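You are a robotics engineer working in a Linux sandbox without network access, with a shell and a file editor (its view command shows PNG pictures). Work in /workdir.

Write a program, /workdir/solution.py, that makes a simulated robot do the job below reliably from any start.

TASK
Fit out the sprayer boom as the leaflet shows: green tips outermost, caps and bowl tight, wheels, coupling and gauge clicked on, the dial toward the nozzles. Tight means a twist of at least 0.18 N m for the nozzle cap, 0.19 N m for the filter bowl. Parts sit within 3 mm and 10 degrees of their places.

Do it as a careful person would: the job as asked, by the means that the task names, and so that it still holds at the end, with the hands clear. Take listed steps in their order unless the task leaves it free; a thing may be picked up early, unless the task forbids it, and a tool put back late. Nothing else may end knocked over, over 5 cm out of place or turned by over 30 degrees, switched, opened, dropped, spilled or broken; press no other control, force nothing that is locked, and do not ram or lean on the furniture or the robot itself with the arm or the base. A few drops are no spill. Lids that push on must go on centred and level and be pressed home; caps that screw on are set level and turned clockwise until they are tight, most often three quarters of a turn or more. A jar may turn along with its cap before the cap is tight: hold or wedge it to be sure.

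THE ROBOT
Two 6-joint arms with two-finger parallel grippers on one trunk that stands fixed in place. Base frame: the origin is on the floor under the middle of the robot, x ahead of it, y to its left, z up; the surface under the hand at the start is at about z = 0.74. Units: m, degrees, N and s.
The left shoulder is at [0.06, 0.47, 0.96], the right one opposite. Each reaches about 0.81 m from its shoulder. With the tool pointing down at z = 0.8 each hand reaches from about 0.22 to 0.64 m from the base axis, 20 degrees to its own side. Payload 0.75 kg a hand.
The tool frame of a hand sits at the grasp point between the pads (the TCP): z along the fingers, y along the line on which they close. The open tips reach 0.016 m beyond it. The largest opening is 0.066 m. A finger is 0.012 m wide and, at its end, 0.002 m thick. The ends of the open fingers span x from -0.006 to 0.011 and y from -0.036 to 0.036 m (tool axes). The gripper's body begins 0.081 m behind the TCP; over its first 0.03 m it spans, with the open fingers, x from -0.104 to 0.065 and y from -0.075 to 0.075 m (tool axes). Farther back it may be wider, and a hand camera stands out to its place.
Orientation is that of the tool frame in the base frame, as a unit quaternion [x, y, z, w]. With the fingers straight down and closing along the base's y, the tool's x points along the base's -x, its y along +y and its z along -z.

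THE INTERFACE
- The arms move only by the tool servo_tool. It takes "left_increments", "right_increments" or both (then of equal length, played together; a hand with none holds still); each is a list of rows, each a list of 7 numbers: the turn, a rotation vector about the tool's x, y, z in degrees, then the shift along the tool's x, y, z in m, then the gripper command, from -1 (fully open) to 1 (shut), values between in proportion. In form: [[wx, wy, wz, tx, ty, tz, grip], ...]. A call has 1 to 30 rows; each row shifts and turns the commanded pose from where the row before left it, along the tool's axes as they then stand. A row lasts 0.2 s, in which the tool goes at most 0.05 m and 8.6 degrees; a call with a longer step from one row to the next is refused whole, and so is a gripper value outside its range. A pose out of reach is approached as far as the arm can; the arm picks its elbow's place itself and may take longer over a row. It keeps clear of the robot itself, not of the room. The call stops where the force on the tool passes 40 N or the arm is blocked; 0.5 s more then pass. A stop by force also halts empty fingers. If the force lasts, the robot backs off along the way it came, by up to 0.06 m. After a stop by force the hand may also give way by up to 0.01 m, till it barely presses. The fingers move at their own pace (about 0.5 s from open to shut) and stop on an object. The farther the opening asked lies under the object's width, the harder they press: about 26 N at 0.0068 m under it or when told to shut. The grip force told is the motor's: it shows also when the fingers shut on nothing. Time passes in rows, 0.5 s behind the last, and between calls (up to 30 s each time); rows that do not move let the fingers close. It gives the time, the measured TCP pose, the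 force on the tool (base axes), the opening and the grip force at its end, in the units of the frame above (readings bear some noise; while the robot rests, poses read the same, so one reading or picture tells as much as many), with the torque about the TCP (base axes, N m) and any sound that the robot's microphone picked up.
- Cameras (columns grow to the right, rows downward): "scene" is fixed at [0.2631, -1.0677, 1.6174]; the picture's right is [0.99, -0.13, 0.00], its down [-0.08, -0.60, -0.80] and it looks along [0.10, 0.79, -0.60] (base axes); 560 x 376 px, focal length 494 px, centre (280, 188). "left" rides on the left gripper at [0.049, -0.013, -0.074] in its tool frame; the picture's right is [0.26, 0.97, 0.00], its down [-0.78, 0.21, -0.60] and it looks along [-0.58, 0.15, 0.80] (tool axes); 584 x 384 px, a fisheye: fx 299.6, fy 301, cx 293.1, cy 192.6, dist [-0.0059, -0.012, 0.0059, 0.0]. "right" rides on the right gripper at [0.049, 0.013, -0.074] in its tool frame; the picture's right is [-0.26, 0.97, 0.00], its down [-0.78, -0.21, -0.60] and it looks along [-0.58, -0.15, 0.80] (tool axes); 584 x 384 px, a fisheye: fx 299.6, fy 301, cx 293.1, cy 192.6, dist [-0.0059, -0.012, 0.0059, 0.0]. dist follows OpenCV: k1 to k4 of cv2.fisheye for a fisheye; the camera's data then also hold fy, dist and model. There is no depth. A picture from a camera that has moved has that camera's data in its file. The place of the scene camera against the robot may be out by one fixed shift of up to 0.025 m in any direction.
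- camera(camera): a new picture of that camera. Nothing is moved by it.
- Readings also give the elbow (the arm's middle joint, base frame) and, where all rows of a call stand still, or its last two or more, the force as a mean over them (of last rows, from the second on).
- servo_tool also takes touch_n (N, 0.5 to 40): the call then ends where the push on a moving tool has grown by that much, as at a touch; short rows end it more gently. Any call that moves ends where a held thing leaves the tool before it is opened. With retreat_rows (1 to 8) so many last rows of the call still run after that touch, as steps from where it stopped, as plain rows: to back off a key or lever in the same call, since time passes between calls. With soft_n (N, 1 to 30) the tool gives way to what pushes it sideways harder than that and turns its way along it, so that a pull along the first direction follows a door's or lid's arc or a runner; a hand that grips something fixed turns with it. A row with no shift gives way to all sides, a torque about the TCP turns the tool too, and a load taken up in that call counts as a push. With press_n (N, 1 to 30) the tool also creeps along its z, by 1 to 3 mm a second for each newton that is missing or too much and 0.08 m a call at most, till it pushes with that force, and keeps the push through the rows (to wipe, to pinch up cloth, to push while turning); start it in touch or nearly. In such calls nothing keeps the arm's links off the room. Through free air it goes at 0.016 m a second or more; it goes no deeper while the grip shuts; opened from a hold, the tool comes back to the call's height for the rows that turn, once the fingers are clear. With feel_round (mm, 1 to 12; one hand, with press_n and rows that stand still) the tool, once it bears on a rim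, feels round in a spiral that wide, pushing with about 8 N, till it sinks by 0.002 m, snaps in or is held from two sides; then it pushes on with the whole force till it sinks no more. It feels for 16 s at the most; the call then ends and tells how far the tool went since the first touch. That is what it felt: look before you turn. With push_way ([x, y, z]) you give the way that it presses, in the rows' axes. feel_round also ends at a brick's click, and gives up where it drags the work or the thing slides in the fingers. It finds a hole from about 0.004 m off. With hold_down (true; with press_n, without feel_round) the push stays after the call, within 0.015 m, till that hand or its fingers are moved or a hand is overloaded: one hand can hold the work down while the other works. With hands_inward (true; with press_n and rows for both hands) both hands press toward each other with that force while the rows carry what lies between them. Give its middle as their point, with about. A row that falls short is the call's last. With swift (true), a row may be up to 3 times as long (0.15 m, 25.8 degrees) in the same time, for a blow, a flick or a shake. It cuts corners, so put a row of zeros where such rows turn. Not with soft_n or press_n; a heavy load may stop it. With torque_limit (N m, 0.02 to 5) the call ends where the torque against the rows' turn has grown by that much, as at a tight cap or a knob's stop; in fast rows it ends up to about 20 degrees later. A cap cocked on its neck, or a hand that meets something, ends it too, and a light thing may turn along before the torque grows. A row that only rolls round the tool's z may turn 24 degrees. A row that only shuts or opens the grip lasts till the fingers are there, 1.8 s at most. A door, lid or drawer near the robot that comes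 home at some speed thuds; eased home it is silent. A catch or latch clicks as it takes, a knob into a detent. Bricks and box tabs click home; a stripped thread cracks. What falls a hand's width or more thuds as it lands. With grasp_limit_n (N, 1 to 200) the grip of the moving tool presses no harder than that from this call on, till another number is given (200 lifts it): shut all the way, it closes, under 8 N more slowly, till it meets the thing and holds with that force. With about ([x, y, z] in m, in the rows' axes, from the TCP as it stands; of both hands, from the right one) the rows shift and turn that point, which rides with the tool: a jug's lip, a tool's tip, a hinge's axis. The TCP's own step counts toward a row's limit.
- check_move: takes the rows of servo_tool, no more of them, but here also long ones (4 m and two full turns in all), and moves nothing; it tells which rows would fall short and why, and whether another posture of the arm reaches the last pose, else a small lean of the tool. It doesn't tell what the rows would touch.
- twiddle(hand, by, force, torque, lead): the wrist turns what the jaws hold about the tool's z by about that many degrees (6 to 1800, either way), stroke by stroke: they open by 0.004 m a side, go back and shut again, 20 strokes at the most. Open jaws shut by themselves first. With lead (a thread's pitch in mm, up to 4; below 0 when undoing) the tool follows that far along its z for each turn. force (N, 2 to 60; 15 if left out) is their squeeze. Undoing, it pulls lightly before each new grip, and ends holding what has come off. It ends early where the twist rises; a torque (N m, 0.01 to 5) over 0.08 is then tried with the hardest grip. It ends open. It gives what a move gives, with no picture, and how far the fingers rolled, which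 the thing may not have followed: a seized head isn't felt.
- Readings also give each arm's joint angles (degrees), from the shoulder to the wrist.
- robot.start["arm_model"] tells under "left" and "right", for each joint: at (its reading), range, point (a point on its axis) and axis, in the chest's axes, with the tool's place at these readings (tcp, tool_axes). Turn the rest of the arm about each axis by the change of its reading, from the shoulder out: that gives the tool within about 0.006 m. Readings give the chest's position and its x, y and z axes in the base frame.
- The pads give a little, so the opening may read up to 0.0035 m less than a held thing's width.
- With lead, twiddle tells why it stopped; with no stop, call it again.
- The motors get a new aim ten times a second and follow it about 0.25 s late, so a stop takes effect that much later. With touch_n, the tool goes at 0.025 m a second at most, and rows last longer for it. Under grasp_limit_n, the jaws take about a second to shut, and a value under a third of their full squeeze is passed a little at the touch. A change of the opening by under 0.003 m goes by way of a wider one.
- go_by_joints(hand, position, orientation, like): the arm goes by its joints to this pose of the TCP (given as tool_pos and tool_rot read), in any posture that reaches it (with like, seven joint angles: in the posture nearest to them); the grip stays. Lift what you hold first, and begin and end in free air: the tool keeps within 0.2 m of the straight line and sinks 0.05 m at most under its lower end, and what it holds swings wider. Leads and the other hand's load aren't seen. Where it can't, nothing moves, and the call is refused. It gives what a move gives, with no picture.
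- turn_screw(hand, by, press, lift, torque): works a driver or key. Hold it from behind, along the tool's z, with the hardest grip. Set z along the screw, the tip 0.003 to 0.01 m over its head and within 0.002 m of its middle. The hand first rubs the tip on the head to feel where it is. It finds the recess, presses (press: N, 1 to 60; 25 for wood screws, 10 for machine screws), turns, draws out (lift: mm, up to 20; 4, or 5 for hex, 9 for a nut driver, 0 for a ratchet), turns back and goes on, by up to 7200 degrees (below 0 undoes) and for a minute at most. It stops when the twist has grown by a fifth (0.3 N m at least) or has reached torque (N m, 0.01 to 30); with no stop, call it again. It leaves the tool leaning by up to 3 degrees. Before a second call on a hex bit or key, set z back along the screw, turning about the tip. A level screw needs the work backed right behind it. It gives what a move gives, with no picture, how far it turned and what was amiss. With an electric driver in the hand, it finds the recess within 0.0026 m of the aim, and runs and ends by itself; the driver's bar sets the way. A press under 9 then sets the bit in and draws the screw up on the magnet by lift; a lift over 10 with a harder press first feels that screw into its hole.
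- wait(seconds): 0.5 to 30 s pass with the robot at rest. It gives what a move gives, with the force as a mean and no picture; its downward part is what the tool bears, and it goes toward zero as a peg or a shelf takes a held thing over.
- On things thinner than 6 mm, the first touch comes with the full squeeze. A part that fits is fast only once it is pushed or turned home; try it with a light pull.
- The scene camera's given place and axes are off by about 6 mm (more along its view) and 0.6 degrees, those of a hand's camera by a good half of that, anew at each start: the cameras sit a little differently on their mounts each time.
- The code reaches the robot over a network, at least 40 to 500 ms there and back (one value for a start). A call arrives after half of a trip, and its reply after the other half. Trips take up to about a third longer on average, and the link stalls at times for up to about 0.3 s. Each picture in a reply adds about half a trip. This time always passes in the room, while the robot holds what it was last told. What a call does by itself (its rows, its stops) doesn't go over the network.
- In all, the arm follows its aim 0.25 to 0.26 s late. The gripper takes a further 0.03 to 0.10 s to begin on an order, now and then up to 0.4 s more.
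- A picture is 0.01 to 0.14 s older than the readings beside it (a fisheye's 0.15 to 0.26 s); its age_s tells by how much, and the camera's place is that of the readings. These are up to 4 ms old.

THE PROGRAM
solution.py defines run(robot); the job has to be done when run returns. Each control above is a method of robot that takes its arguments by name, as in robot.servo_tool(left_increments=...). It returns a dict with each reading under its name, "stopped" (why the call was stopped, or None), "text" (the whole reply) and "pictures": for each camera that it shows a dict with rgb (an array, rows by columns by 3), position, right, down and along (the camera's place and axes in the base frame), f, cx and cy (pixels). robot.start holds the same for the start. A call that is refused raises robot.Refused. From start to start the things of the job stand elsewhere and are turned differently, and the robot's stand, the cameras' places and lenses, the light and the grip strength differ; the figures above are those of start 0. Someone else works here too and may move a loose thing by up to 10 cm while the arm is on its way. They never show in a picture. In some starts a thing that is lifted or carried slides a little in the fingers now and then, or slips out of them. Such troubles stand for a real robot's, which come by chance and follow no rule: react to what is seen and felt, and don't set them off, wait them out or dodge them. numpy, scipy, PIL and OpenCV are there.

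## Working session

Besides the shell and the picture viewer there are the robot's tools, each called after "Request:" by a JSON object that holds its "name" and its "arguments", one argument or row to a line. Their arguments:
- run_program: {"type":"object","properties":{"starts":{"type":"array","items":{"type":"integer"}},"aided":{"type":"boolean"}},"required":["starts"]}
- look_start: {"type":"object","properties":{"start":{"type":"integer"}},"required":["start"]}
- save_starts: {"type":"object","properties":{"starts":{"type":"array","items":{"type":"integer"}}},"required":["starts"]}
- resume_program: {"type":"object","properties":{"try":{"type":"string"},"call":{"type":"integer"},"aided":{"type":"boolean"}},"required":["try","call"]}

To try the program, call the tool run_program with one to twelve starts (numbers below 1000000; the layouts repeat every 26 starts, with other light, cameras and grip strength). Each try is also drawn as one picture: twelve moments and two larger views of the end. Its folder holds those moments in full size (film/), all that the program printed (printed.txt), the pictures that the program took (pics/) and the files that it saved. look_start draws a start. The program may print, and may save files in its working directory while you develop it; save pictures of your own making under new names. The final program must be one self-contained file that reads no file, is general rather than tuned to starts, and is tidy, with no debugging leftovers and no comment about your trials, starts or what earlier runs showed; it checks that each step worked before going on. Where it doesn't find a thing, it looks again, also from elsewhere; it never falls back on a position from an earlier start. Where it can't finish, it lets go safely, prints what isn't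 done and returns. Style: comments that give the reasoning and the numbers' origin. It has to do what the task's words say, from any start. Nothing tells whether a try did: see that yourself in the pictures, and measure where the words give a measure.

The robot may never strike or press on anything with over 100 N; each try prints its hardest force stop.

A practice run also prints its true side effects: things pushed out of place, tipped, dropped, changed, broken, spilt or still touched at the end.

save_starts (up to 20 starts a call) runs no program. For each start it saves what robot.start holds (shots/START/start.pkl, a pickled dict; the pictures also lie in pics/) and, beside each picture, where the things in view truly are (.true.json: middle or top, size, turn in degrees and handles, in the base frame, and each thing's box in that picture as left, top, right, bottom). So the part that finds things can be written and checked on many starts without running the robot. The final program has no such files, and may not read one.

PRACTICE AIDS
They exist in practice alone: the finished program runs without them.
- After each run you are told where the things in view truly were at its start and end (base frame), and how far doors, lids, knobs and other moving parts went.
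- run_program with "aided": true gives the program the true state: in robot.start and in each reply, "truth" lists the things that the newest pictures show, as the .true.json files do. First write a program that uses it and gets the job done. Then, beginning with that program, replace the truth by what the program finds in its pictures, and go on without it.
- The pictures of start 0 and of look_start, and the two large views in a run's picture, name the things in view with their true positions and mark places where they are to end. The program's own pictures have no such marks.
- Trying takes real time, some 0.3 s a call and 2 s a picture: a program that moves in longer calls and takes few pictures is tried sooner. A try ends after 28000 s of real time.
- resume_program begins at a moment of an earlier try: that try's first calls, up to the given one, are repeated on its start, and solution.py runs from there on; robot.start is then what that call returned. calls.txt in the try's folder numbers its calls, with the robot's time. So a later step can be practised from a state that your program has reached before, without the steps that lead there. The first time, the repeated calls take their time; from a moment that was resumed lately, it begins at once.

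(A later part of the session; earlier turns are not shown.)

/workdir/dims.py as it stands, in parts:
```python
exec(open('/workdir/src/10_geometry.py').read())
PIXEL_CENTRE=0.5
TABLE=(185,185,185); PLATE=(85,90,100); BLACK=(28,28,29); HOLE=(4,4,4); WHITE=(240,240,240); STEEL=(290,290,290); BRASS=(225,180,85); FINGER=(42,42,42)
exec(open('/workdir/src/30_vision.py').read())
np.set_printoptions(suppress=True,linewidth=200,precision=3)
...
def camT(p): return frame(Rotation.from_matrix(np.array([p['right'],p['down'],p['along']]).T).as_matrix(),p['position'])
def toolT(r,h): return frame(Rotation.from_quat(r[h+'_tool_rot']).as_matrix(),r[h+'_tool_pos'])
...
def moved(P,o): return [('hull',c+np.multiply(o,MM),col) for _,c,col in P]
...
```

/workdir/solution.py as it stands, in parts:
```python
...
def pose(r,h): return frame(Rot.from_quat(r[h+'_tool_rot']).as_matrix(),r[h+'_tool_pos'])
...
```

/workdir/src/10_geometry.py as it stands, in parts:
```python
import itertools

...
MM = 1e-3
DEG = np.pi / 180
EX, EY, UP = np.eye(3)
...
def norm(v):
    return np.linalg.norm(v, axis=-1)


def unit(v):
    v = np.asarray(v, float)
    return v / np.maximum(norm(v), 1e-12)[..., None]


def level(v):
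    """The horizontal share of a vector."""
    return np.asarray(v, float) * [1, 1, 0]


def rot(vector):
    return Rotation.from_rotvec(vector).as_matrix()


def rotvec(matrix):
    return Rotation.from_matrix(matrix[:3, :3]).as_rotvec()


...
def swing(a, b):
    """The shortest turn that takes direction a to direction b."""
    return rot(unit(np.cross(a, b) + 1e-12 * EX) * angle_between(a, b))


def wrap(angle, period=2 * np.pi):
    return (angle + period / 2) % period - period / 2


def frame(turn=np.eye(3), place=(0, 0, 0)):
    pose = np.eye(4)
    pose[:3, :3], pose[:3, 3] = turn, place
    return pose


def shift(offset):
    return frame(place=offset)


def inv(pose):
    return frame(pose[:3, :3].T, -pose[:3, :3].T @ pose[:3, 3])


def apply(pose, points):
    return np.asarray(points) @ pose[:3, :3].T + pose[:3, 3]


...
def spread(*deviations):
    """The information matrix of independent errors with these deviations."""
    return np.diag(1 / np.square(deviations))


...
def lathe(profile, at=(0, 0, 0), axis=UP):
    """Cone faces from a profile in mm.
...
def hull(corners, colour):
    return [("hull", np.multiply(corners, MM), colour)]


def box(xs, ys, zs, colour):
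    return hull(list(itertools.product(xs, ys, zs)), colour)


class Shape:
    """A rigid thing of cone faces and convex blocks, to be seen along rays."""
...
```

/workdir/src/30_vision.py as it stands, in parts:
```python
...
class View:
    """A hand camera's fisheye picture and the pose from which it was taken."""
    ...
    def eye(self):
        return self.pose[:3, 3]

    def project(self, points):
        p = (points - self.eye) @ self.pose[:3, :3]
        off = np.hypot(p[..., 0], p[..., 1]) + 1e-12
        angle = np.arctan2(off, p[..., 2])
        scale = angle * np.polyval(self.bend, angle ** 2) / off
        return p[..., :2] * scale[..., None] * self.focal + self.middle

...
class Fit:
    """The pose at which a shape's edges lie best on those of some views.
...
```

```bash
cd /workdir; export OMP_NUM_THREADS=1
python3 - <<'E'
from dims import *
for h in('left','right'):
    M=[]
    for i in range(26):
        st=pickle.load(open(f'shots/{i}/start.pkl','rb')); M.append(inv(toolT(st,h))@camT(st['pictures'][h]))
    print(np.mean(M,0)[:3].round(5).tolist(),np.std(M,0)[:3].round(4).tolist())
E
cat > src/20_models.py <<'E'
# ---------------------------------------------------------------- the things
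# Sizes are in mm, measured on the parts. Colours are those of a top face in a
# picture scaled so that the bench is TABLE.

TABLE, PLATE, WHITE, STEEL = (185, 185, 185), (85, 90, 100), (240, 240, 240), (290, 290, 290)
BLACK, HOLE, FINGER, BRASS, BORE = (28, 28, 29), (4, 4, 4), (42, 42, 42), (225, 180, 85), (90, 55, 15)

TABLE_Z = 0.74
PIXEL_CENTRE = 0.5      # the given centre counts from a pixel's corner

# The boom's frame: on the bench under the plate's middle, x from the nozzles
# toward the feed pipe, y toward the coupling.
PLATE_HALF = (78.5, 194.5)
NOZZLE_X, FEED_X, VALVE_X = -37, 47, 6
NOZZLE_YS, VALVE_YS = (150, 50, -50, -150), (100, -100)
FILTER_Y, SOCKET_Y, PLUG_Y = 42, -32, 165


def about(middle, half):
    return middle - half, middle + half


def boom_shape():
    pipe_z = 32.2
    pieces = box(about(0, PLATE_HALF[0]), about(0, PLATE_HALF[1]), (0, 10), PLATE)
    pieces += box((-76.3, -63.7), about(0, 42.2), (9, 10.3), WHITE)
    for x, y in [(NOZZLE_X, y) for y in (-125, -26, 26, 125)] + [(FEED_X, 122), (FEED_X, -72)]:
        pieces += box(about(x, 14.8), about(y, 6.8), (10, 44), WHITE)
    for y in NOZZLE_YS:
        pieces += box(about(NOZZLE_X, 12.6), about(y, 11.6), (18.5, 46), BLACK)
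        pieces += lathe([BLACK, (10.4, 46), (10.4, 73.4), (7.6, 73.4), HOLE, (7.6, 47), (0, 47)], (NOZZLE_X, y, 0))
    for y in VALVE_YS:
        pieces += lathe([BLACK, (0, 7.4), (11.4, 7.4), (11.4, 15.8), (9.5, 15.8), STEEL, (9.5, 179.3), BLACK,
                         (11.4, 179.3), (11.4, 187.5), (0, 187.5)], (NOZZLE_X, 0, pipe_z), np.sign(y) * EY)
        pieces += lathe([BLACK, (8.5, NOZZLE_X), (8.5, FEED_X)], (0, y, pipe_z), EX)
        pieces += box(about(VALVE_X, 12.4), about(y, 11.5), (19.2, 49.2), BLACK)
        pieces += lathe([BRASS, (8.8, 49.2), (8.8, 56.9), (3.7, 56.9), (3.7, 68.7), (2.7, 69.7), (0, 69.7)],
                        (VALVE_X, y, 0))
    pieces += lathe([BLACK, (0, -111.7), (9.3, -111.7), (9.3, PLUG_Y)], (FEED_X, 0, pipe_z), EY)
    pieces += lathe([BLACK, (22.7, 10), (22.7, 47.2), (17.5, 47.2), (17.5, 59.4), (15.5, 59.4), HOLE, (15.5, 52),
                     (10.4, 52), (10.4, 60.4), BLACK, (0, 60.4)], (FEED_X, FILTER_Y, 0))
    pieces += lathe([BRASS, (12.2, 10), (12.2, 48), (13.1, 48), (13.1, 49.8), (10.9, 51.4), (10.9, 66.2),
                     (9.9, 67.2), (6.2, 67.2), BORE, (6.2, 50), (0, 50)], (FEED_X, SOCKET_Y, 0))
    pieces += lathe([BRASS, (12.6, 10), (12.6, 51), (6.8, 51), (6.8, 70.4), (5.3, 71.9), (0, 71.9)],
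                    (FEED_X, PLUG_Y, 0))
    return Shape(pieces, 4 * MM)


BOOM = boom_shape()

# The hand's frame has the tool's axes and lies midway between the fingers'
# end edges, which are 16 mm beyond the TCP and 3.5 mm toward the camera.
HAND_IN_TOOL = shift([3.5 * MM, 0, 16 * MM])
FULL_OPENING = 66 * MM

# One finger of a shut hand: a wedge whose inner face falls back by 5.5
# degrees, on a thicker root.
FINGER_WEDGE = ([(x, y, 0) for x in (-4.93, 4.93) for y in (0, 1.76)]
                + [(x, y, -53) for x in (-23.3, 15.75) for y in (5.09, 24.89)])
FINGER_ROOT = [(x, y, z) for y in (4.5, 29)
               for x, z in ((-24, -52), (16, -52), (26, -60), (27, -76), (20, -101), (-38, -101))]


def finger_pair(corners, opening):
    return [piece for side in (1, -1)
            for piece in hull([(x, side * (y + opening / MM / 2), z) for x, y, z in corners], FINGER)]


E
cat > src/40_arm.py <<'E'
# ---------------------------------------------------------------- an arm

class Trouble(Exception):
    """A step did not work out."""


DOWNWARD = np.diag([-1.0, 1.0, -1.0])


def facing(heading, lean=0.0):
    """A hand whose camera looks along a heading, its fingers leaning that way."""
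    return rot(UP * heading) @ rot(-EY * lean) @ DOWNWARD


def camera_pose(picture):
    axes = np.array([picture["right"], picture["down"], picture["along"]]).T
    return frame(Rotation.from_matrix(axes).as_matrix(), picture["position"])


def yaw_matrix(a):
    return np.array([[np.cos(a), -np.sin(a), 0], [np.sin(a), np.cos(a), 0], [0, 0, 1]])


def pitch_matrix(a):
    return np.array([[np.cos(a), 0, np.sin(a)], [0, 1, 0], [-np.sin(a), 0, np.cos(a)]])


class Arm:
    """One arm: its chain, the errors of its readings, and moves of its hand.

    The angles are: turn of the base, lean of the upper arm from upright, bend
    of the elbow from straight, then the wrist's roll, pitch and roll.
    """

    # How far each joint trails its aim through friction, from a move there and back.
    TRAIL = np.array([0.27, 0.95, 0.4, 0.2, 0.2, 0.3]) * DEG

    def __init__(self, robot, side):
        self.robot, self.side, self.reply = robot, side, robot.start
        model = robot.start["arm_model"][side]
        chest = frame(np.array(robot.start["chest axes"]).T, robot.start["chest position"])
        self.shoulder, elbow, wrist, tcp = apply(chest, [*np.array(model["point"])[[1, 3, 5]], model["tcp"]])
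        self.upper, self.fore, self.last = norm(elbow - self.shoulder), norm(wrist - elbow), norm(tcp - wrist)
        upper = elbow - self.shoulder
        lean = np.arctan2(upper @ unit(level(wrist - self.shoulder)), upper[2])
        self.lean_limit = lean + (model["range"][1][1] - model["at"][1]) * DEG
        self.tool = self.aim = self._tool_in(robot.start)
        self.given_mounts = [inv(self.tool) @ camera_pose(robot.start["pictures"][side])]
        self.mount = inv(HAND_IN_TOOL) @ self.given_mounts[0]
        self.error = np.zeros(13)       # zeros of the joints, turn and shift of the hand, height of the base
        self.touch_up = np.eye(4)       # what the newest sight of the boom adds to that, near where it was had
        self.wanted = self._angles(self.tool)
        self.trend = np.zeros(6)
        self.opening = FULL_OPENING

    # --- the chain

    def _tool_in(self, reply):
        return frame(Rotation.from_quat(reply[self.side + "_tool_rot"]).as_matrix(), reply[self.side + "_tool_pos"])

    def _chain(self, q):
        upper = yaw_matrix(q[0]) @ pitch_matrix(q[1])
        fore = upper @ pitch_matrix(q[2])
        tool = fore @ yaw_matrix(q[3]) @ pitch_matrix(q[4]) @ yaw_matrix(q[5])
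        return frame(tool, self.shoulder + self.upper * upper[:, 2] + self.fore * fore[:, 2] + self.last * tool[:, 2])

    def _angles(self, tool):
        x, y, z = tool[:3, 3] - self.last * tool[:3, 2] - self.shoulder
        cos = (x * x + y * y + z * z - self.upper ** 2 - self.fore ** 2) / (2 * self.upper * self.fore)
        base, bend = np.arctan2(y, x), np.arccos(min(1.0, max(-1.0, cos)))
        lean = np.arctan2(np.hypot(x, y), z) - np.arctan2(self.fore * np.sin(bend), self.upper + self.fore * np.cos(bend))
        w = (yaw_matrix(base) @ pitch_matrix(lean + bend)).T @ tool[:3, :3]
        return np.array([base, lean, bend, np.arctan2(w[1, 2], w[0, 2]),
                         np.arccos(min(1.0, max(-1.0, w[2, 2]))), np.arctan2(w[2, 1], -w[2, 0])])

    def hand_for(self, q, error):
        """Where the hand truly is when the joints read q."""
        return shift(UP * error[12]) @ self._chain(q + error[:6]) @ HAND_IN_TOOL @ frame(rot(error[6:9]), error[9:12])

    def angles_for(self, hand):
        """What the joints read when the hand truly is at this pose."""
        tool = hand @ inv(HAND_IN_TOOL @ frame(rot(self.error[6:9]), self.error[9:12]))
        return self._angles(shift(-UP * self.error[12]) @ inv(self.touch_up) @ tool) - self.error[:6]

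    def slack(self, hand):
        """The least angle that any joint has left at this pose; below 0 it is out of reach.

        A nearly straight elbow or wrist counts as a limit, as the arm is unsteady there.
        """
        q = self.angles_for(hand)
        return min(self.lean_limit - 1.5 * DEG - q[1], q[2] - 16 * DEG, 140 * DEG - q[2], 110 * DEG - abs(q[3]),
                   q[4] - 8 * DEG, 122 * DEG - q[4], 168 * DEG - abs(q[5]))

    def heading_to(self, point):
        return np.arctan2(point[1] - self.shoulder[1], point[0] - self.shoulder[0])

    # --- readings

    @property
    def angles(self):
        return self._angles(self.tool)

    @property
    def hand(self):
        return self.touch_up @ self.hand_for(self.angles, self.error)

    @property
    def goal(self):
        """Where the hand was last sent."""
        return self.touch_up @ self.hand_for(self.wanted, self.error)

    @property
    def width(self):
        return self.reply[self.side + "_width"]

    def fingers(self):
        pieces = finger_pair(FINGER_WEDGE, self.width) + finger_pair(FINGER_ROOT, self.width)
        return Shape(pieces, 20 * MM), self.hand

    def look(self):
        picture = self.robot.camera(camera=self.side)["pictures"][self.side]
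        given = camera_pose(picture)
        self.given_mounts.append(inv(self.tool) @ given)
        mount = np.median(self.given_mounts, axis=0)
        self.tool = given @ inv(frame(rot(rotvec(mount)), mount[:3, 3]))
        return View(picture, self.hand @ self.mount)

    def find_mount(self, views):
        """Places the camera on the hand, by where the open fingers show in its pictures."""
        roots = [(Shape(finger_pair(FINGER_ROOT, FULL_OPENING), 20 * MM), np.eye(4))]
        wedges = Shape(finger_pair(FINGER_WEDGE, FULL_OPENING), 1.5 * MM)
        fit = Fit([(view.moved(self.mount), roots) for view in views], wedges, np.eye(4),
                  spread(*[1e-6] * 3, *[6 * MM] * 3), (30, 10, 3))
        if fit.share < 0.4:
            raise Trouble(f"the {self.side} camera does not show the fingers")
        self.mount = inv(fit.pose) @ self.mount

    # --- moves

    def _send(self, rows, **options):
        """Plays rows; tells whether all of them ran."""
        grip = 1 - 2 * self.opening / FULL_OPENING
        for first in range(0, len(rows), 30):
            batch = [[*map(float, row), float(grip)] for row in rows[first:first + 30]]
            self.reply = self.robot.servo_tool(**{self.side + "_increments": batch}, **options)
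            self.tool = self._tool_in(self.reply)
            for row in batch:
                self.aim = self.aim @ frame(rot(np.multiply(row[:3], DEG)), row[3:6])
            if self.reply["stopped"]:
                self.aim, self.wanted, self.trend = self.tool, self.angles, np.zeros(6)
                return False
        return True

    def follow(self, hands, rest=0, **options):
        """Takes the hand through these poses, one a row, then rests for some rows.

        Each joint is aimed ahead by what it trails. Otherwise the joints would
        start one after the other, and a lift would begin with a 7 mm swerve.
        """
        rows, aim = [], self.aim
        for hand in hands:
            q = self.angles_for(hand)
            q[1], q[2] = min(q[1], self.lean_limit - 1.2 * DEG), max(q[2], 12 * DEG)
            self.trend = np.clip(self.trend + (q - self.wanted) / (0.05 * DEG), -1, 1)
            self.wanted = q
            end = self._chain(q + self.trend * self.TRAIL)
            turn, way = rotvec(inv(aim) @ end), end[:3, 3] - aim[:3, 3]
            count = int(max(norm(turn) / (8.4 * DEG), norm(way) / 0.049)) + 1   # a row's limits
            rows += [[*turn / count / DEG, *(aim[:3, :3] @ rot(turn * i / count)).T @ way / count]
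                     for i in range(count)]
            aim = end
        return self._send(rows + [np.zeros(6)] * rest, **options)

    def between(self, start, end, step, turn=8 * DEG):
        """Poses from one to another, with the wrist on a straight course, so that it stays in reach."""
        def describe(hand):
            lean = rotvec(swing(-UP, hand[:3, 2]))
            wrist = hand[:3, 3] - self.last * hand[:3, 2]
            q = self.angles_for(hand)
            rolled = q[0] - q[5] - q[3] * max(0.0, np.cos(q[4]))
            heading = rotvec(rot(-lean) @ hand[:3, :3] @ DOWNWARD)[2]
            return np.r_[wrist[:2], hand[2, 3], lean, rolled + wrap(heading - rolled)]

        a, b = describe(start), describe(end)
        way = max(norm((b - a)[:3]), norm((end - start)[:3, 3]))
        count = int(max(way / step, norm((b - a)[3:]) / turn)) + 1
        shares = np.arange(1, count + 1) / count
        if count > 2:       # a gentle start and finish
            shares = np.r_[0.35 / count, shares[:-1], 1 - 0.3 / count, 1]
        hands = []
        for v in a + shares[:, None] * (b - a):
            turned = rot(v[3:6]) @ facing(v[6])
            hands.append(frame(turned, v[:3] + self.last * level(turned[:, 2])))
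        return hands

    def go(self, hand, step=40 * MM, **options):
        return self.follow(self.between(self.goal, hand, step), **options)

    def set_opening(self, opening, rest=0, **options):
        self.opening = min(opening, FULL_OPENING)
        return self._send([np.zeros(6)] * (1 + rest), **options)


E
python3 - <<'E'
s=open('/workdir/src/30_vision.py').read()
s=s.replace('''    def project(self, points):''','''    def moved(self, pose):
        other = copy.copy(self)
        other.pose = pose
        return other

    def project(self, points):''')
open('/workdir/src/30_vision.py','w').write(s)
s=open('/workdir/src/10_geometry.py').read()
open('/workdir/src/10_geometry.py','w').write(s.replace("import itertools","import copy\nimport itertools"))
E
cat > exp/rec.py <<'E'
import pickle, time, traceback
LOG=[]
np.set_printoptions(suppress=True,linewidth=220,precision=2)
OUT=open('note.txt','w')
def note(*a): print('[%d]'%sum(1 for x in LOG if x[0]!='x'),*a,file=OUT,flush=True)
class Rec:
    def __init__(s,robot): s._r=robot; s.start=robot.start; s.Refused=robot.Refused
    def __getattr__(s,n):
        def f(**k):
            r=getattr(s._r,n)(**k); c=dict(r)
            c['pictures']={c_:dict(p,rgb=cv2.imencode('.jpg',np.asarray(p['rgb']),[1,97,cv2.IMWRITE_JPEG_SAMPLING_FACTOR,cv2.IMWRITE_JPEG_SAMPLING_FACTOR_444])[1]) for c_,p in r.get('pictures',{}).items()}
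            LOG.append((n,k,c))
            ex=[l for l in r['text'].split('\n') if not l.startswith(('left_','right_','chest','time_s','taken','stops so far','left joints allow','right joints allow'))]
            if ex: note('   !',' | '.join(ex)[:330])
            return r
        return f
def run(robot):
    t=time.time()
    try: main(Rec(robot))
    except Exception: note(traceback.format_exc()); print(traceback.format_exc()[-500:])
    finally:
        note('real',round(time.time()-t),'cpu',round(time.process_time())); pickle.dump((robot.start,LOG),open('log.pkl','wb'))
E
cat > exp/e3.py <<'E'
def main(robot):
    arms=[Arm(robot,'left'),Arm(robot,'right')]
    def park(a): a.go(frame(facing(0),[.27,np.sign(a.shoulder[1])*.58,1.0]),rest=2)
    for a in arms: park(a)
    for a in arms:
        sg=np.sign(a.shoulder[1])
        for x,y in [(.27,.58),(.27,.35),(.27,.12),(.46,.1),(.5,.34),(.5,.58)]:
            p=[x,sg*y,1.0]
            H=next(H for l in range(0,50,3) for H in [frame(rot(np.cross(unit(level(p-a.shoulder)),UP)*l*DEG)@facing(0),p)] if a.slack(H)>8*DEG)
            a.go(H,rest=2); a.look()
        for r in (.38,.53):
            a.go(frame(facing(0),[.06+r,sg*.47,.93]),rest=1); q0=a.wanted; res=[]
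            for s in (1,-1,1,-1):
                a.TRAIL=np.zeros(6)
                a.follow([a.hand_for(q0+s*np.array([1,1,-1,1,1,1])*k*DEG,a.error) for k in (-2,0,2,3,3.5,4)],rest=2)
                res.append(np.array(a.reply[a.side+'_joint angles'])[[0,1,3,4,5,6]])
            print(a.side,r,4-abs(np.diff(res,axis=0)).mean(0)/2); del a.TRAIL
        for p,l in (([.42,.12,.9],10),([.5,.05,.9],25)):
            p[1]*=sg; H=frame(facing(a.heading_to(p),l*DEG),p); a.go(shift(UP*.03)@H)
            for z in (0,-.005,-.01,-.005,0,.01,.03,.025,.02):
                a.go(shift(UP*z)@H,step=.01); note(a.side,z,(a.hand-a.goal)[:3,3]@H[:3,:3]/MM,rotvec(inv(a.goal)@a.hand)/DEG)
        for p,hd,l in (([.42,.2,.93],-70,0),([.33,.1,.93],20,0),([.42,.05,.92],-20,20),([.5,.15,.92],-120,0),([.36,.0,.9],-50,20)):
            H=frame(facing(sg*hd*DEG,l*DEG),[p[0],sg*p[1],p[2]]); note('slack',a.slack(H)/DEG); a.go(H,rest=2); a.look()
        a.go(frame(facing(0),[.35,sg*.3,1.0])); park(a)
    if abs(robot.start['left_tool_pos'][0]-.3321)<.001:
        L,R=arms; R.go(frame(facing(70*DEG,65*DEG),[.4,-.08,.97]),rest=2); L.set_opening(.03)
        for hd in (-110,-65,-20,25,70):
            L.go(frame(facing(hd*DEG),[.45,.13,.87]),rest=2); R.look(); LOG.append(('x',L.hand,R.hand))
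E
cat src/10*.py src/20*.py src/30*.py src/40*.py exp/rec.py exp/e3.py > solution.py; python3 -c "
import solution as S,pickle,numpy as np
class R: start=pickle.load(open('shots/1/start.pkl','rb'))
for h in('left','right'):
    a=S.Arm(R,h); print(a.angles/S.DEG,R.start[h+'_joint angles'],a.lean_limit/S.DEG,abs(a._chain(a.angles)-a.tool).max()); print(abs(a.between(a.goal,a.hand,.03)[-1]-a.hand).max())
"
```

```text
[[0.25623, -0.77558, -0.57691, 0.04848], [0.96662, 0.20581, 0.15263, -0.01268], [0.00036, -0.59676, 0.80242, -0.07444]] [[0.0009, 0.0006, 0.0008, 0.001], [0.0002, 0.0009, 0.0009, 0.001], [0.0009, 0.0008, 0.0006, 0.0004]]
[[-0.25644, -0.77564, -0.57673, 0.04839], [0.96656, -0.20608, -0.15261, 0.01284], [-0.00048, -0.59658, 0.80255, -0.07387]] [[0.001, 0.0007, 0.001, 0.0006], [0.0003, 0.0009, 0.0009, 0.0004], [0.0009, 0.0009, 0.0007, 0.0004]]
[-51.99  28.67  63.88  -0.13  88.57 -51.64] [52.0, 17.4, 0.0, 75.1, 0.2, 88.6, 51.6] 81.2278658235015 2.220446049250313e-16
5.01876318281802e-13
[60.06 23.82 59.49  0.08 97.92 59.73] [60.1, 12.7, 0.0, 70.6, 0.1, 98.0, 59.8] 81.22164309986297 2.220446049250313e-16
4.604754078041395e-13
```

Request:
{"name": "run_program", "arguments": {
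  "starts": [1,2,5,12,17,18,4,25],
  "aided": true
}}

```text
start 1: the program ran to its end; ended at 196 s after 122 calls; force stops 0; side effects: none; picture: runs/007_start1/film.png
truly, at the start (base frame, m): nozzle strainer middle [0.332, 0.248, 0.754], turned -83.0 degrees; green spray tip middle [0.499, -0.071, 0.761], turned -109.0 degrees; nozzle strainer middle [0.618, 0.125, 0.754], turned 45.0 degrees; red spray tip middle [0.416, 0.136, 0.748], turned -121.0 degrees; nozzle strainer middle [0.489, 0.41, 0.754], turned -81.0 degrees; red spray tip middle [0.606, -0.025, 0.751], turned -60.0 degrees; nozzle strainer middle [0.336, -0.034, 0.754], turned 23.0 degrees; green spray tip middle [0.624, 0.046, 0.751], turned -176.0 degrees; filter screen middle [0.615, -0.236, 0.766], turned 88.0 degrees; nozzle cap middle [0.342, 0.296, 0.749], turned -172.0 degrees; nozzle cap middle [0.375, 0.151, 0.749], turned -84.0 degrees; nozzle cap middle [0.679, 0.144, 0.749], turned 91.0 degrees; nozzle cap middle [0.295, 0.145, 0.749], turned 133.0 degrees; filter bowl middle [0.366, -0.359, 0.77], turned 80.0 degrees; valve wheel middle [0.316, -0.11, 0.75], turned 111.0 degrees; valve wheel middle [0.622, -0.185, 0.75], turned 66.0 degrees
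truly, at the end (base frame, m): nozzle strainer middle [0.332, 0.248, 0.754], turned -83.0 degrees; green spray tip middle [0.499, -0.071, 0.761], turned -109.0 degrees; nozzle strainer middle [0.618, 0.125, 0.754], turned 45.0 degrees; red spray tip middle [0.416, 0.136, 0.748], turned -121.0 degrees; nozzle strainer middle [0.489, 0.41, 0.754], turned -81.0 degrees; red spray tip middle [0.606, -0.025, 0.751], turned -60.0 degrees; nozzle strainer middle [0.336, -0.034, 0.754], turned 23.0 degrees; green spray tip middle [0.624, 0.046, 0.751], turned -176.0 degrees; filter screen middle [0.615, -0.236, 0.766], turned 88.0 degrees; nozzle cap middle [0.342, 0.296, 0.749], turned -172.0 degrees; nozzle cap middle [0.375, 0.151, 0.749], turned -84.0 degrees; nozzle cap middle [0.679, 0.144, 0.749], turned 91.0 degrees; nozzle cap middle [0.295, 0.145, 0.749], turned 133.0 degrees; filter bowl middle [0.366, -0.359, 0.77], turned 80.0 degrees; valve wheel middle [0.316, -0.11, 0.75], turned 111.0 degrees; valve wheel middle [0.622, -0.185, 0.75], turned 66.0 degrees
left 0.38 [0.3  0.62 0.67 0.17 0.2  0.37]
left 0.53 [ 0.2   0.53  0.05  0.33 -0.23  0.3 ]
right 0.38 [0.37 0.58 0.43 0.22 0.13 0.23]
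right 0.53 [0.17 0.82 0.37 0.33 0.13 0.23]

start 2: the program ran to its end; ended at 181 s after 110 calls; force stops 0; side effects: none; picture: runs/007_start2/film.png
truly, at the start (base frame, m): nozzle strainer middle [0.314, 0.146, 0.754], turned -139.0 degrees; green spray tip middle [0.402, 0.034, 0.761], turned -51.0 degrees; nozzle strainer middle [0.414, 0.536, 0.754], turned -22.0 degrees; red spray tip middle [0.281, 0.421, 0.751], turned 166.0 degrees; nozzle strainer middle [0.729, 0.316, 0.754], turned -96.0 degrees; red spray tip middle [0.369, 0.47, 0.751], turned 87.0 degrees; nozzle strainer middle [0.657, 0.142, 0.754], turned -173.0 degrees; green spray tip middle [0.366, 0.276, 0.751], turned 64.0 degrees; filter screen middle [0.314, -0.033, 0.766], turned -17.0 degrees; nozzle cap middle [0.38, 0.337, 0.749], turned -142.0 degrees; nozzle cap middle [0.312, 0.059, 0.749], turned 60.0 degrees; nozzle cap middle [0.478, 0.488, 0.749], turned 27.0 degrees; nozzle cap middle [0.308, 0.292, 0.749], turned -8.0 degrees; filter bowl middle [0.354, -0.265, 0.77], turned 26.0 degrees; valve wheel middle [0.657, -0.068, 0.75], turned 2.0 degrees; valve wheel middle [0.479, -0.218, 0.75], turned -119.0 degrees
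truly, at the end (base frame, m): nozzle strainer middle [0.314, 0.146, 0.754], turned -139.0 degrees; green spray tip middle [0.402, 0.034, 0.761], turned -51.0 degrees; nozzle strainer middle [0.414, 0.536, 0.754], turned -22.0 degrees; red spray tip middle [0.281, 0.421, 0.751], turned 166.0 degrees; nozzle strainer middle [0.729, 0.316, 0.754], turned -96.0 degrees; red spray tip middle [0.369, 0.47, 0.751], turned 87.0 degrees; nozzle strainer middle [0.657, 0.142, 0.754], turned -173.0 degrees; green spray tip middle [0.366, 0.276, 0.751], turned 64.0 degrees; filter screen middle [0.314, -0.033, 0.766], turned -17.0 degrees; nozzle cap middle [0.38, 0.337, 0.749], turned -142.0 degrees; nozzle cap middle [0.312, 0.059, 0.749], turned 60.0 degrees; nozzle cap middle [0.478, 0.488, 0.749], turned 27.0 degrees; nozzle cap middle [0.308, 0.292, 0.749], turned -8.0 degrees; filter bowl middle [0.354, -0.265, 0.77], turned 26.0 degrees; valve wheel middle [0.657, -0.068, 0.75], turned 2.0 degrees; valve wheel middle [0.479, -0.218, 0.75], turned -119.0 degrees
left 0.38 [0.3  0.37 0.32 0.28 0.05 0.2 ]
left 0.53 [ 0.32  0.6   0.12  0.22 -0.07  0.33]
right 0.38 [0.17 0.57 0.42 0.27 0.13 0.15]
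right 0.53 [ 0.25  0.87  0.23  0.27 -0.02  0.45]

start 5: the program ran to its end; ended at 178 s after 110 calls; force stops 0; side effects: none; picture: runs/007_start5/film.png
truly, at the start (base frame, m): nozzle strainer middle [0.342, 0.354, 0.754], turned -33.0 degrees; green spray tip middle [0.282, 0.046, 0.751], turned 2.0 degrees; nozzle strainer middle [0.519, 0.465, 0.754], turned -172.0 degrees; red spray tip middle [0.317, 0.418, 0.751], turned -75.0 degrees; nozzle strainer middle [0.61, 0.186, 0.754], turned 44.0 degrees; red spray tip middle [0.632, 0.389, 0.751], turned 151.0 degrees; nozzle strainer middle [0.621, 0.018, 0.754], turned -168.0 degrees; green spray tip middle [0.498, 0.326, 0.748], turned 63.0 degrees; filter screen middle [0.375, -0.412, 0.766], turned -46.0 degrees; nozzle cap middle [0.331, 0.213, 0.749], turned -156.0 degrees; nozzle cap middle [0.357, 0.134, 0.749], turned 136.0 degrees; nozzle cap middle [0.607, 0.322, 0.749], turned -155.0 degrees; nozzle cap middle [0.327, 0.283, 0.749], turned -92.0 degrees; filter bowl middle [0.397, -0.267, 0.77], turned 176.0 degrees; valve wheel middle [0.311, -0.155, 0.75], turned -51.0 degrees; valve wheel middle [0.46, -0.28, 0.75], turned -60.0 degrees
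truly, at the end (base frame, m): nozzle strainer middle [0.342, 0.354, 0.754], turned -33.0 degrees; green spray tip middle [0.282, 0.046, 0.751], turned 2.0 degrees; nozzle strainer middle [0.519, 0.465, 0.754], turned -172.0 degrees; nozzle strainer middle [0.61, 0.186, 0.754], turned 44.0 degrees; red spray tip middle [0.632, 0.389, 0.751], turned 151.0 degrees; nozzle strainer middle [0.621, 0.018, 0.754], turned -168.0 degrees; green spray tip middle [0.498, 0.326, 0.748], turned 63.0 degrees; filter screen middle [0.375, -0.412, 0.766], turned -46.0 degrees; nozzle cap middle [0.331, 0.213, 0.749], turned -156.0 degrees; nozzle cap middle [0.357, 0.134, 0.749], turned 136.0 degrees; nozzle cap middle [0.607, 0.322, 0.749], turned -155.0 degrees; nozzle cap middle [0.327, 0.283, 0.749], turned -92.0 degrees; filter bowl middle [0.397, -0.267, 0.77], turned 176.0 degrees; valve wheel middle [0.311, -0.155, 0.75], turned -51.0 degrees; valve wheel middle [0.46, -0.28, 0.75], turned -60.0 degrees; pressure gauge middle [0.62, -0.208, 0.778], turned 133.0 degrees
left 0.38 [0.32 0.48 0.48 0.17 0.23 0.48]
left 0.53 [0.28 0.92 0.78 0.13 0.4  0.28]
right 0.38 [0.32 0.63 0.42 0.25 0.08 0.17]
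right 0.53 [0.25 0.9  0.5  0.23 0.1  0.27]

start 12: the program ran to its end; ended at 178 s after 110 calls; force stops 0; side effects: none; picture: runs/007_start12/film.png
truly, at the start (base frame, m): nozzle strainer middle [0.401, 0.369, 0.754], turned 145.0 degrees; green spray tip middle [0.584, 0.018, 0.748], turned -91.0 degrees; nozzle strainer middle [0.637, 0.019, 0.754], turned 3.0 degrees; red spray tip middle [0.601, 0.185, 0.751], turned 110.0 degrees; nozzle strainer middle [0.352, 0.06, 0.754], turned -157.0 degrees; red spray tip middle [0.487, -0.008, 0.761], turned -152.0 degrees; nozzle strainer middle [0.601, 0.111, 0.754], turned -169.0 degrees; green spray tip middle [0.393, 0.304, 0.751], turned -58.0 degrees; filter screen middle [0.629, -0.243, 0.766], turned -154.0 degrees; nozzle cap middle [0.373, 0.17, 0.749], turned -167.0 degrees; nozzle cap middle [0.639, 0.39, 0.749], turned 178.0 degrees; nozzle cap middle [0.333, -0.028, 0.749], turned -172.0 degrees; nozzle cap middle [0.319, -0.128, 0.749], turned -112.0 degrees; filter bowl middle [0.58, -0.357, 0.77], turned -78.0 degrees; valve wheel middle [0.356, -0.227, 0.75], turned -39.0 degrees; valve wheel middle [0.323, -0.388, 0.75], turned 143.0 degrees
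truly, at the end (base frame, m): nozzle strainer middle [0.401, 0.369, 0.754], turned 145.0 degrees; green spray tip middle [0.584, 0.018, 0.748], turned -91.0 degrees; nozzle strainer middle [0.637, 0.019, 0.754], turned 3.0 degrees; red spray tip middle [0.601, 0.185, 0.751], turned 110.0 degrees; nozzle strainer middle [0.352, 0.06, 0.754], turned -157.0 degrees; red spray tip middle [0.487, -0.008, 0.761], turned -152.0 degrees; nozzle strainer middle [0.601, 0.111, 0.754], turned -169.0 degrees; green spray tip middle [0.393, 0.304, 0.751], turned -58.0 degrees; filter screen middle [0.629, -0.243, 0.766], turned -154.0 degrees; nozzle cap middle [0.373, 0.17, 0.749], turned -167.0 degrees; nozzle cap middle [0.639, 0.39, 0.749], turned 178.0 degrees; nozzle cap middle [0.333, -0.028, 0.749], turned -172.0 degrees; nozzle cap middle [0.319, -0.128, 0.749], turned -112.0 degrees; filter bowl middle [0.58, -0.357, 0.77], turned -78.0 degrees; valve wheel middle [0.356, -0.227, 0.75], turned -39.0 degrees; valve wheel middle [0.323, -0.388, 0.75], turned 143.0 degrees
left 0.38 [0.38 0.43 0.27 0.17 0.08 0.4 ]
left 0.53 [0.38 0.68 0.27 0.1  0.13 0.43]
right 0.38 [ 0.27  0.57  0.35  0.32 -0.07  0.17]
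right 0.53 [0.25 0.83 0.38 0.33 0.07 0.27]

start 17: the program ran to its end; ended at 200 s after 110 calls; force stops 0; side effects: none; picture: runs/007_start17/film.png
truly, at the start (base frame, m): nozzle strainer middle [0.383, 0.434, 0.754], turned -110.0 degrees; green spray tip middle [0.285, 0.524, 0.751], turned -53.0 degrees; nozzle strainer middle [0.38, 0.571, 0.754], turned -12.0 degrees; red spray tip middle [0.31, 0.19, 0.751], turned 84.0 degrees; nozzle strainer middle [0.323, 0.395, 0.754], turned 87.0 degrees; red spray tip middle [0.404, 0.266, 0.761], turned -128.0 degrees; nozzle strainer middle [0.566, 0.264, 0.754], turned -3.0 degrees; green spray tip middle [0.308, 0.243, 0.751], turned 149.0 degrees; filter screen middle [0.311, -0.023, 0.766], turned 11.0 degrees; nozzle cap middle [0.327, 0.446, 0.749], turned -69.0 degrees; nozzle cap middle [0.382, 0.624, 0.749], turned -35.0 degrees; nozzle cap middle [0.625, 0.254, 0.749], turned 94.0 degrees; nozzle cap middle [0.606, 0.166, 0.749], turned -50.0 degrees; filter bowl middle [0.326, 0.108, 0.77], turned 38.0 degrees; valve wheel middle [0.599, -0.032, 0.75], turned 168.0 degrees; valve wheel middle [0.389, -0.202, 0.75], turned -151.0 degrees
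truly, at the end (base frame, m): nozzle strainer middle [0.383, 0.434, 0.754], turned -110.0 degrees; green spray tip middle [0.285, 0.524, 0.751], turned -53.0 degrees; nozzle strainer middle [0.38, 0.571, 0.754], turned -12.0 degrees; red spray tip middle [0.31, 0.19, 0.751], turned 84.0 degrees; nozzle strainer middle [0.323, 0.395, 0.754], turned 87.0 degrees; red spray tip middle [0.404, 0.266, 0.761], turned -128.0 degrees; nozzle strainer middle [0.566, 0.264, 0.754], turned -3.0 degrees; green spray tip middle [0.308, 0.243, 0.751], turned 149.0 degrees; filter screen middle [0.311, -0.023, 0.766], turned 11.0 degrees; nozzle cap middle [0.327, 0.446, 0.749], turned -69.0 degrees; nozzle cap middle [0.382, 0.624, 0.749], turned -35.0 degrees; nozzle cap middle [0.625, 0.254, 0.749], turned 94.0 degrees; nozzle cap middle [0.606, 0.166, 0.749], turned -50.0 degrees; filter bowl middle [0.326, 0.108, 0.77], turned 38.0 degrees; valve wheel middle [0.599, -0.032, 0.75], turned 168.0 degrees; valve wheel middle [0.389, -0.202, 0.75], turned -151.0 degrees
left 0.38 [ 0.33  0.42  0.35  0.37 -0.02  0.18]
left 0.53 [0.37 0.78 0.52 0.22 0.2  0.23]
right 0.38 [0.17 0.55 0.35 0.2  0.02 0.17]
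right 0.53 [0.27 0.83 0.25 0.22 0.02 0.32]

start 18: the program ran to its end; ended at 188 s after 110 calls; force stops 0; side effects: none; picture: runs/007_start18/film.png
truly, at the start (base frame, m): nozzle strainer middle [0.638, 0.204, 0.754], turned 4.0 degrees; green spray tip middle [0.277, -0.023, 0.751], turned -162.0 degrees; nozzle strainer middle [0.408, 0.314, 0.754], turned -49.0 degrees; red spray tip middle [0.486, 0.122, 0.748], turned 107.0 degrees; nozzle strainer middle [0.705, 0.246, 0.754], turned -157.0 degrees; red spray tip middle [0.622, 0.136, 0.751], turned 70.0 degrees; nozzle strainer middle [0.64, -0.029, 0.754], turned 75.0 degrees; green spray tip middle [0.586, -0.037, 0.751], turned 88.0 degrees; filter screen middle [0.584, -0.348, 0.766], turned 58.0 degrees; nozzle cap middle [0.285, 0.229, 0.749], turned 116.0 degrees; nozzle cap middle [0.307, 0.331, 0.749], turned 115.0 degrees; nozzle cap middle [0.31, -0.208, 0.749], turned -102.0 degrees; nozzle cap middle [0.488, 0.356, 0.749], turned 3.0 degrees; filter bowl middle [0.439, -0.56, 0.77], turned 149.0 degrees; valve wheel middle [0.346, -0.051, 0.75], turned -122.0 degrees; valve wheel middle [0.336, -0.332, 0.75], turned -36.0 degrees
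truly, at the end (base frame, m): nozzle strainer middle [0.638, 0.204, 0.754], turned 4.0 degrees; green spray tip middle [0.277, -0.023, 0.751], turned -162.0 degrees; nozzle strainer middle [0.408, 0.314, 0.754], turned -49.0 degrees; red spray tip middle [0.486, 0.122, 0.748], turned 107.0 degrees; nozzle strainer middle [0.705, 0.246, 0.754], turned -157.0 degrees; red spray tip middle [0.622, 0.136, 0.751], turned 70.0 degrees; nozzle strainer middle [0.64, -0.029, 0.754], turned 75.0 degrees; green spray tip middle [0.586, -0.037, 0.751], turned 88.0 degrees; filter screen middle [0.584, -0.348, 0.766], turned 58.0 degrees; nozzle cap middle [0.285, 0.229, 0.749], turned 116.0 degrees; nozzle cap middle [0.307, 0.331, 0.749], turned 115.0 degrees; nozzle cap middle [0.31, -0.208, 0.749], turned -102.0 degrees; nozzle cap middle [0.488, 0.356, 0.749], turned 3.0 degrees; filter bowl middle [0.439, -0.56, 0.77], turned 149.0 degrees; valve wheel middle [0.346, -0.051, 0.75], turned -122.0 degrees; valve wheel middle [0.336, -0.332, 0.75], turned -36.0 degrees
left 0.38 [0.35 0.45 0.47 0.05 0.13 0.42]
left 0.53 [0.28 0.83 0.63 0.25 0.17 0.3 ]
right 0.38 [0.2  0.58 0.37 0.15 0.15 0.07]
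right 0.53 [0.23 0.77 0.37 0.2  0.15 0.27]

start 4: the program ran to its end; ended at 170 s after 110 calls; force stops 0; side effects: none; picture: runs/007_start4/film.png
truly, at the start (base frame, m): nozzle strainer middle [0.354, 0.093, 0.754], turned 105.0 degrees; green spray tip middle [0.388, 0.145, 0.751], turned -81.0 degrees; nozzle strainer middle [0.59, 0.162, 0.754], turned -17.0 degrees; red spray tip middle [0.469, -0.005, 0.761], turned 134.0 degrees; nozzle strainer middle [0.598, 0.208, 0.754], turned 113.0 degrees; red spray tip middle [0.549, 0.049, 0.761], turned -23.0 degrees; nozzle strainer middle [0.62, -0.03, 0.754], turned 106.0 degrees; green spray tip middle [0.63, 0.092, 0.751], turned 64.0 degrees; filter screen middle [0.294, -0.316, 0.766], turned 106.0 degrees; nozzle cap middle [0.282, 0.057, 0.749], turned 6.0 degrees; nozzle cap middle [0.423, 0.389, 0.749], turned -153.0 degrees; nozzle cap middle [0.369, 0.311, 0.749], turned 150.0 degrees; nozzle cap middle [0.303, 0.126, 0.749], turned -69.0 degrees; filter bowl middle [0.315, -0.171, 0.77], turned -155.0 degrees; valve wheel middle [0.483, -0.346, 0.75], turned 129.0 degrees; valve wheel middle [0.378, -0.371, 0.75], turned 13.0 degrees
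truly, at the end (base frame, m): nozzle strainer middle [0.354, 0.093, 0.754], turned 105.0 degrees; green spray tip middle [0.388, 0.145, 0.751], turned -81.0 degrees; nozzle strainer middle [0.59, 0.162, 0.754], turned -17.0 degrees; red spray tip middle [0.469, -0.005, 0.761], turned 134.0 degrees; nozzle strainer middle [0.598, 0.208, 0.754], turned 113.0 degrees; red spray tip middle [0.549, 0.049, 0.761], turned -23.0 degrees; nozzle strainer middle [0.62, -0.03, 0.754], turned 106.0 degrees; green spray tip middle [0.63, 0.092, 0.751], turned 64.0 degrees; filter screen middle [0.294, -0.316, 0.766], turned 106.0 degrees; nozzle cap middle [0.282, 0.057, 0.749], turned 6.0 degrees; nozzle cap middle [0.423, 0.389, 0.749], turned -153.0 degrees; nozzle cap middle [0.369, 0.311, 0.749], turned 150.0 degrees; nozzle cap middle [0.303, 0.126, 0.749], turned -69.0 degrees; filter bowl middle [0.315, -0.171, 0.77], turned -155.0 degrees; valve wheel middle [0.483, -0.346, 0.75], turned 129.0 degrees; valve wheel middle [0.378, -0.371, 0.75], turned 13.0 degrees
left 0.38 [0.27 0.45 0.5  0.25 0.1  0.17]
left 0.53 [0.23 0.97 0.78 0.27 0.15 0.18]
right 0.38 [0.1  0.58 0.37 0.38 0.02 0.02]
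right 0.53 [0.2  0.9  0.53 0.22 0.15 0.38]

start 25: the program ran to its end; ended at 222 s after 110 calls; force stops 0; side effects: none; picture: runs/007_start25/film.png
truly, at the start (base frame, m): nozzle strainer middle [0.611, 0.2, 0.754], turned 38.0 degrees; green spray tip middle [0.553, 0.208, 0.751], turned -159.0 degrees; nozzle strainer middle [0.525, 0.076, 0.754], turned 50.0 degrees; red spray tip middle [0.547, 0.294, 0.751], turned -81.0 degrees; nozzle strainer middle [0.452, 0.308, 0.754], turned -96.0 degrees; red spray tip middle [0.437, 0.045, 0.761], turned 170.0 degrees; nozzle strainer middle [0.547, 0.156, 0.754], turned -25.0 degrees; filter screen middle [0.382, -0.342, 0.766], turned -73.0 degrees; nozzle cap middle [0.269, 0.32, 0.749], turned -99.0 degrees; nozzle cap middle [0.561, 0.358, 0.749], turned -153.0 degrees; nozzle cap middle [0.312, 0.059, 0.749], turned 137.0 degrees; nozzle cap middle [0.334, 0.5, 0.749], turned -130.0 degrees; filter bowl middle [0.424, -0.187, 0.77], turned -3.0 degrees; valve wheel middle [0.314, -0.012, 0.75], turned 119.0 degrees; valve wheel middle [0.287, -0.167, 0.75], turned 145.0 degrees; pressure gauge middle [0.592, -0.248, 0.778], turned -106.0 degrees
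truly, at the end (base frame, m): nozzle strainer middle [0.611, 0.2, 0.754], turned 38.0 degrees; green spray tip middle [0.553, 0.208, 0.751], turned -159.0 degrees; nozzle strainer middle [0.525, 0.076, 0.754], turned 50.0 degrees; red spray tip middle [0.547, 0.294, 0.751], turned -81.0 degrees; nozzle strainer middle [0.452, 0.308, 0.754], turned -96.0 degrees; red spray tip middle [0.437, 0.045, 0.761], turned 170.0 degrees; nozzle strainer middle [0.547, 0.156, 0.754], turned -25.0 degrees; green spray tip middle [0.437, 0.088, 0.761], turned -23.0 degrees; filter screen middle [0.382, -0.342, 0.766], turned -73.0 degrees; nozzle cap middle [0.269, 0.32, 0.749], turned -99.0 degrees; nozzle cap middle [0.561, 0.358, 0.749], turned -153.0 degrees; nozzle cap middle [0.312, 0.059, 0.749], turned 137.0 degrees; nozzle cap middle [0.334, 0.5, 0.749], turned -130.0 degrees; filter bowl middle [0.424, -0.187, 0.77], turned -3.0 degrees; valve wheel middle [0.314, -0.012, 0.75], turned 119.0 degrees; valve wheel middle [0.287, -0.167, 0.75], turned 145.0 degrees
left 0.38 [0.38 0.55 0.53 0.12 0.15 0.28]
left 0.53 [0.32 0.7  0.37 0.3  0.15 0.43]
right 0.38 [0.22 0.43 0.35 0.33 0.17 0.18]
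right 0.53 [0.25 0.83 0.53 0.2  0.15 0.1 ]
```

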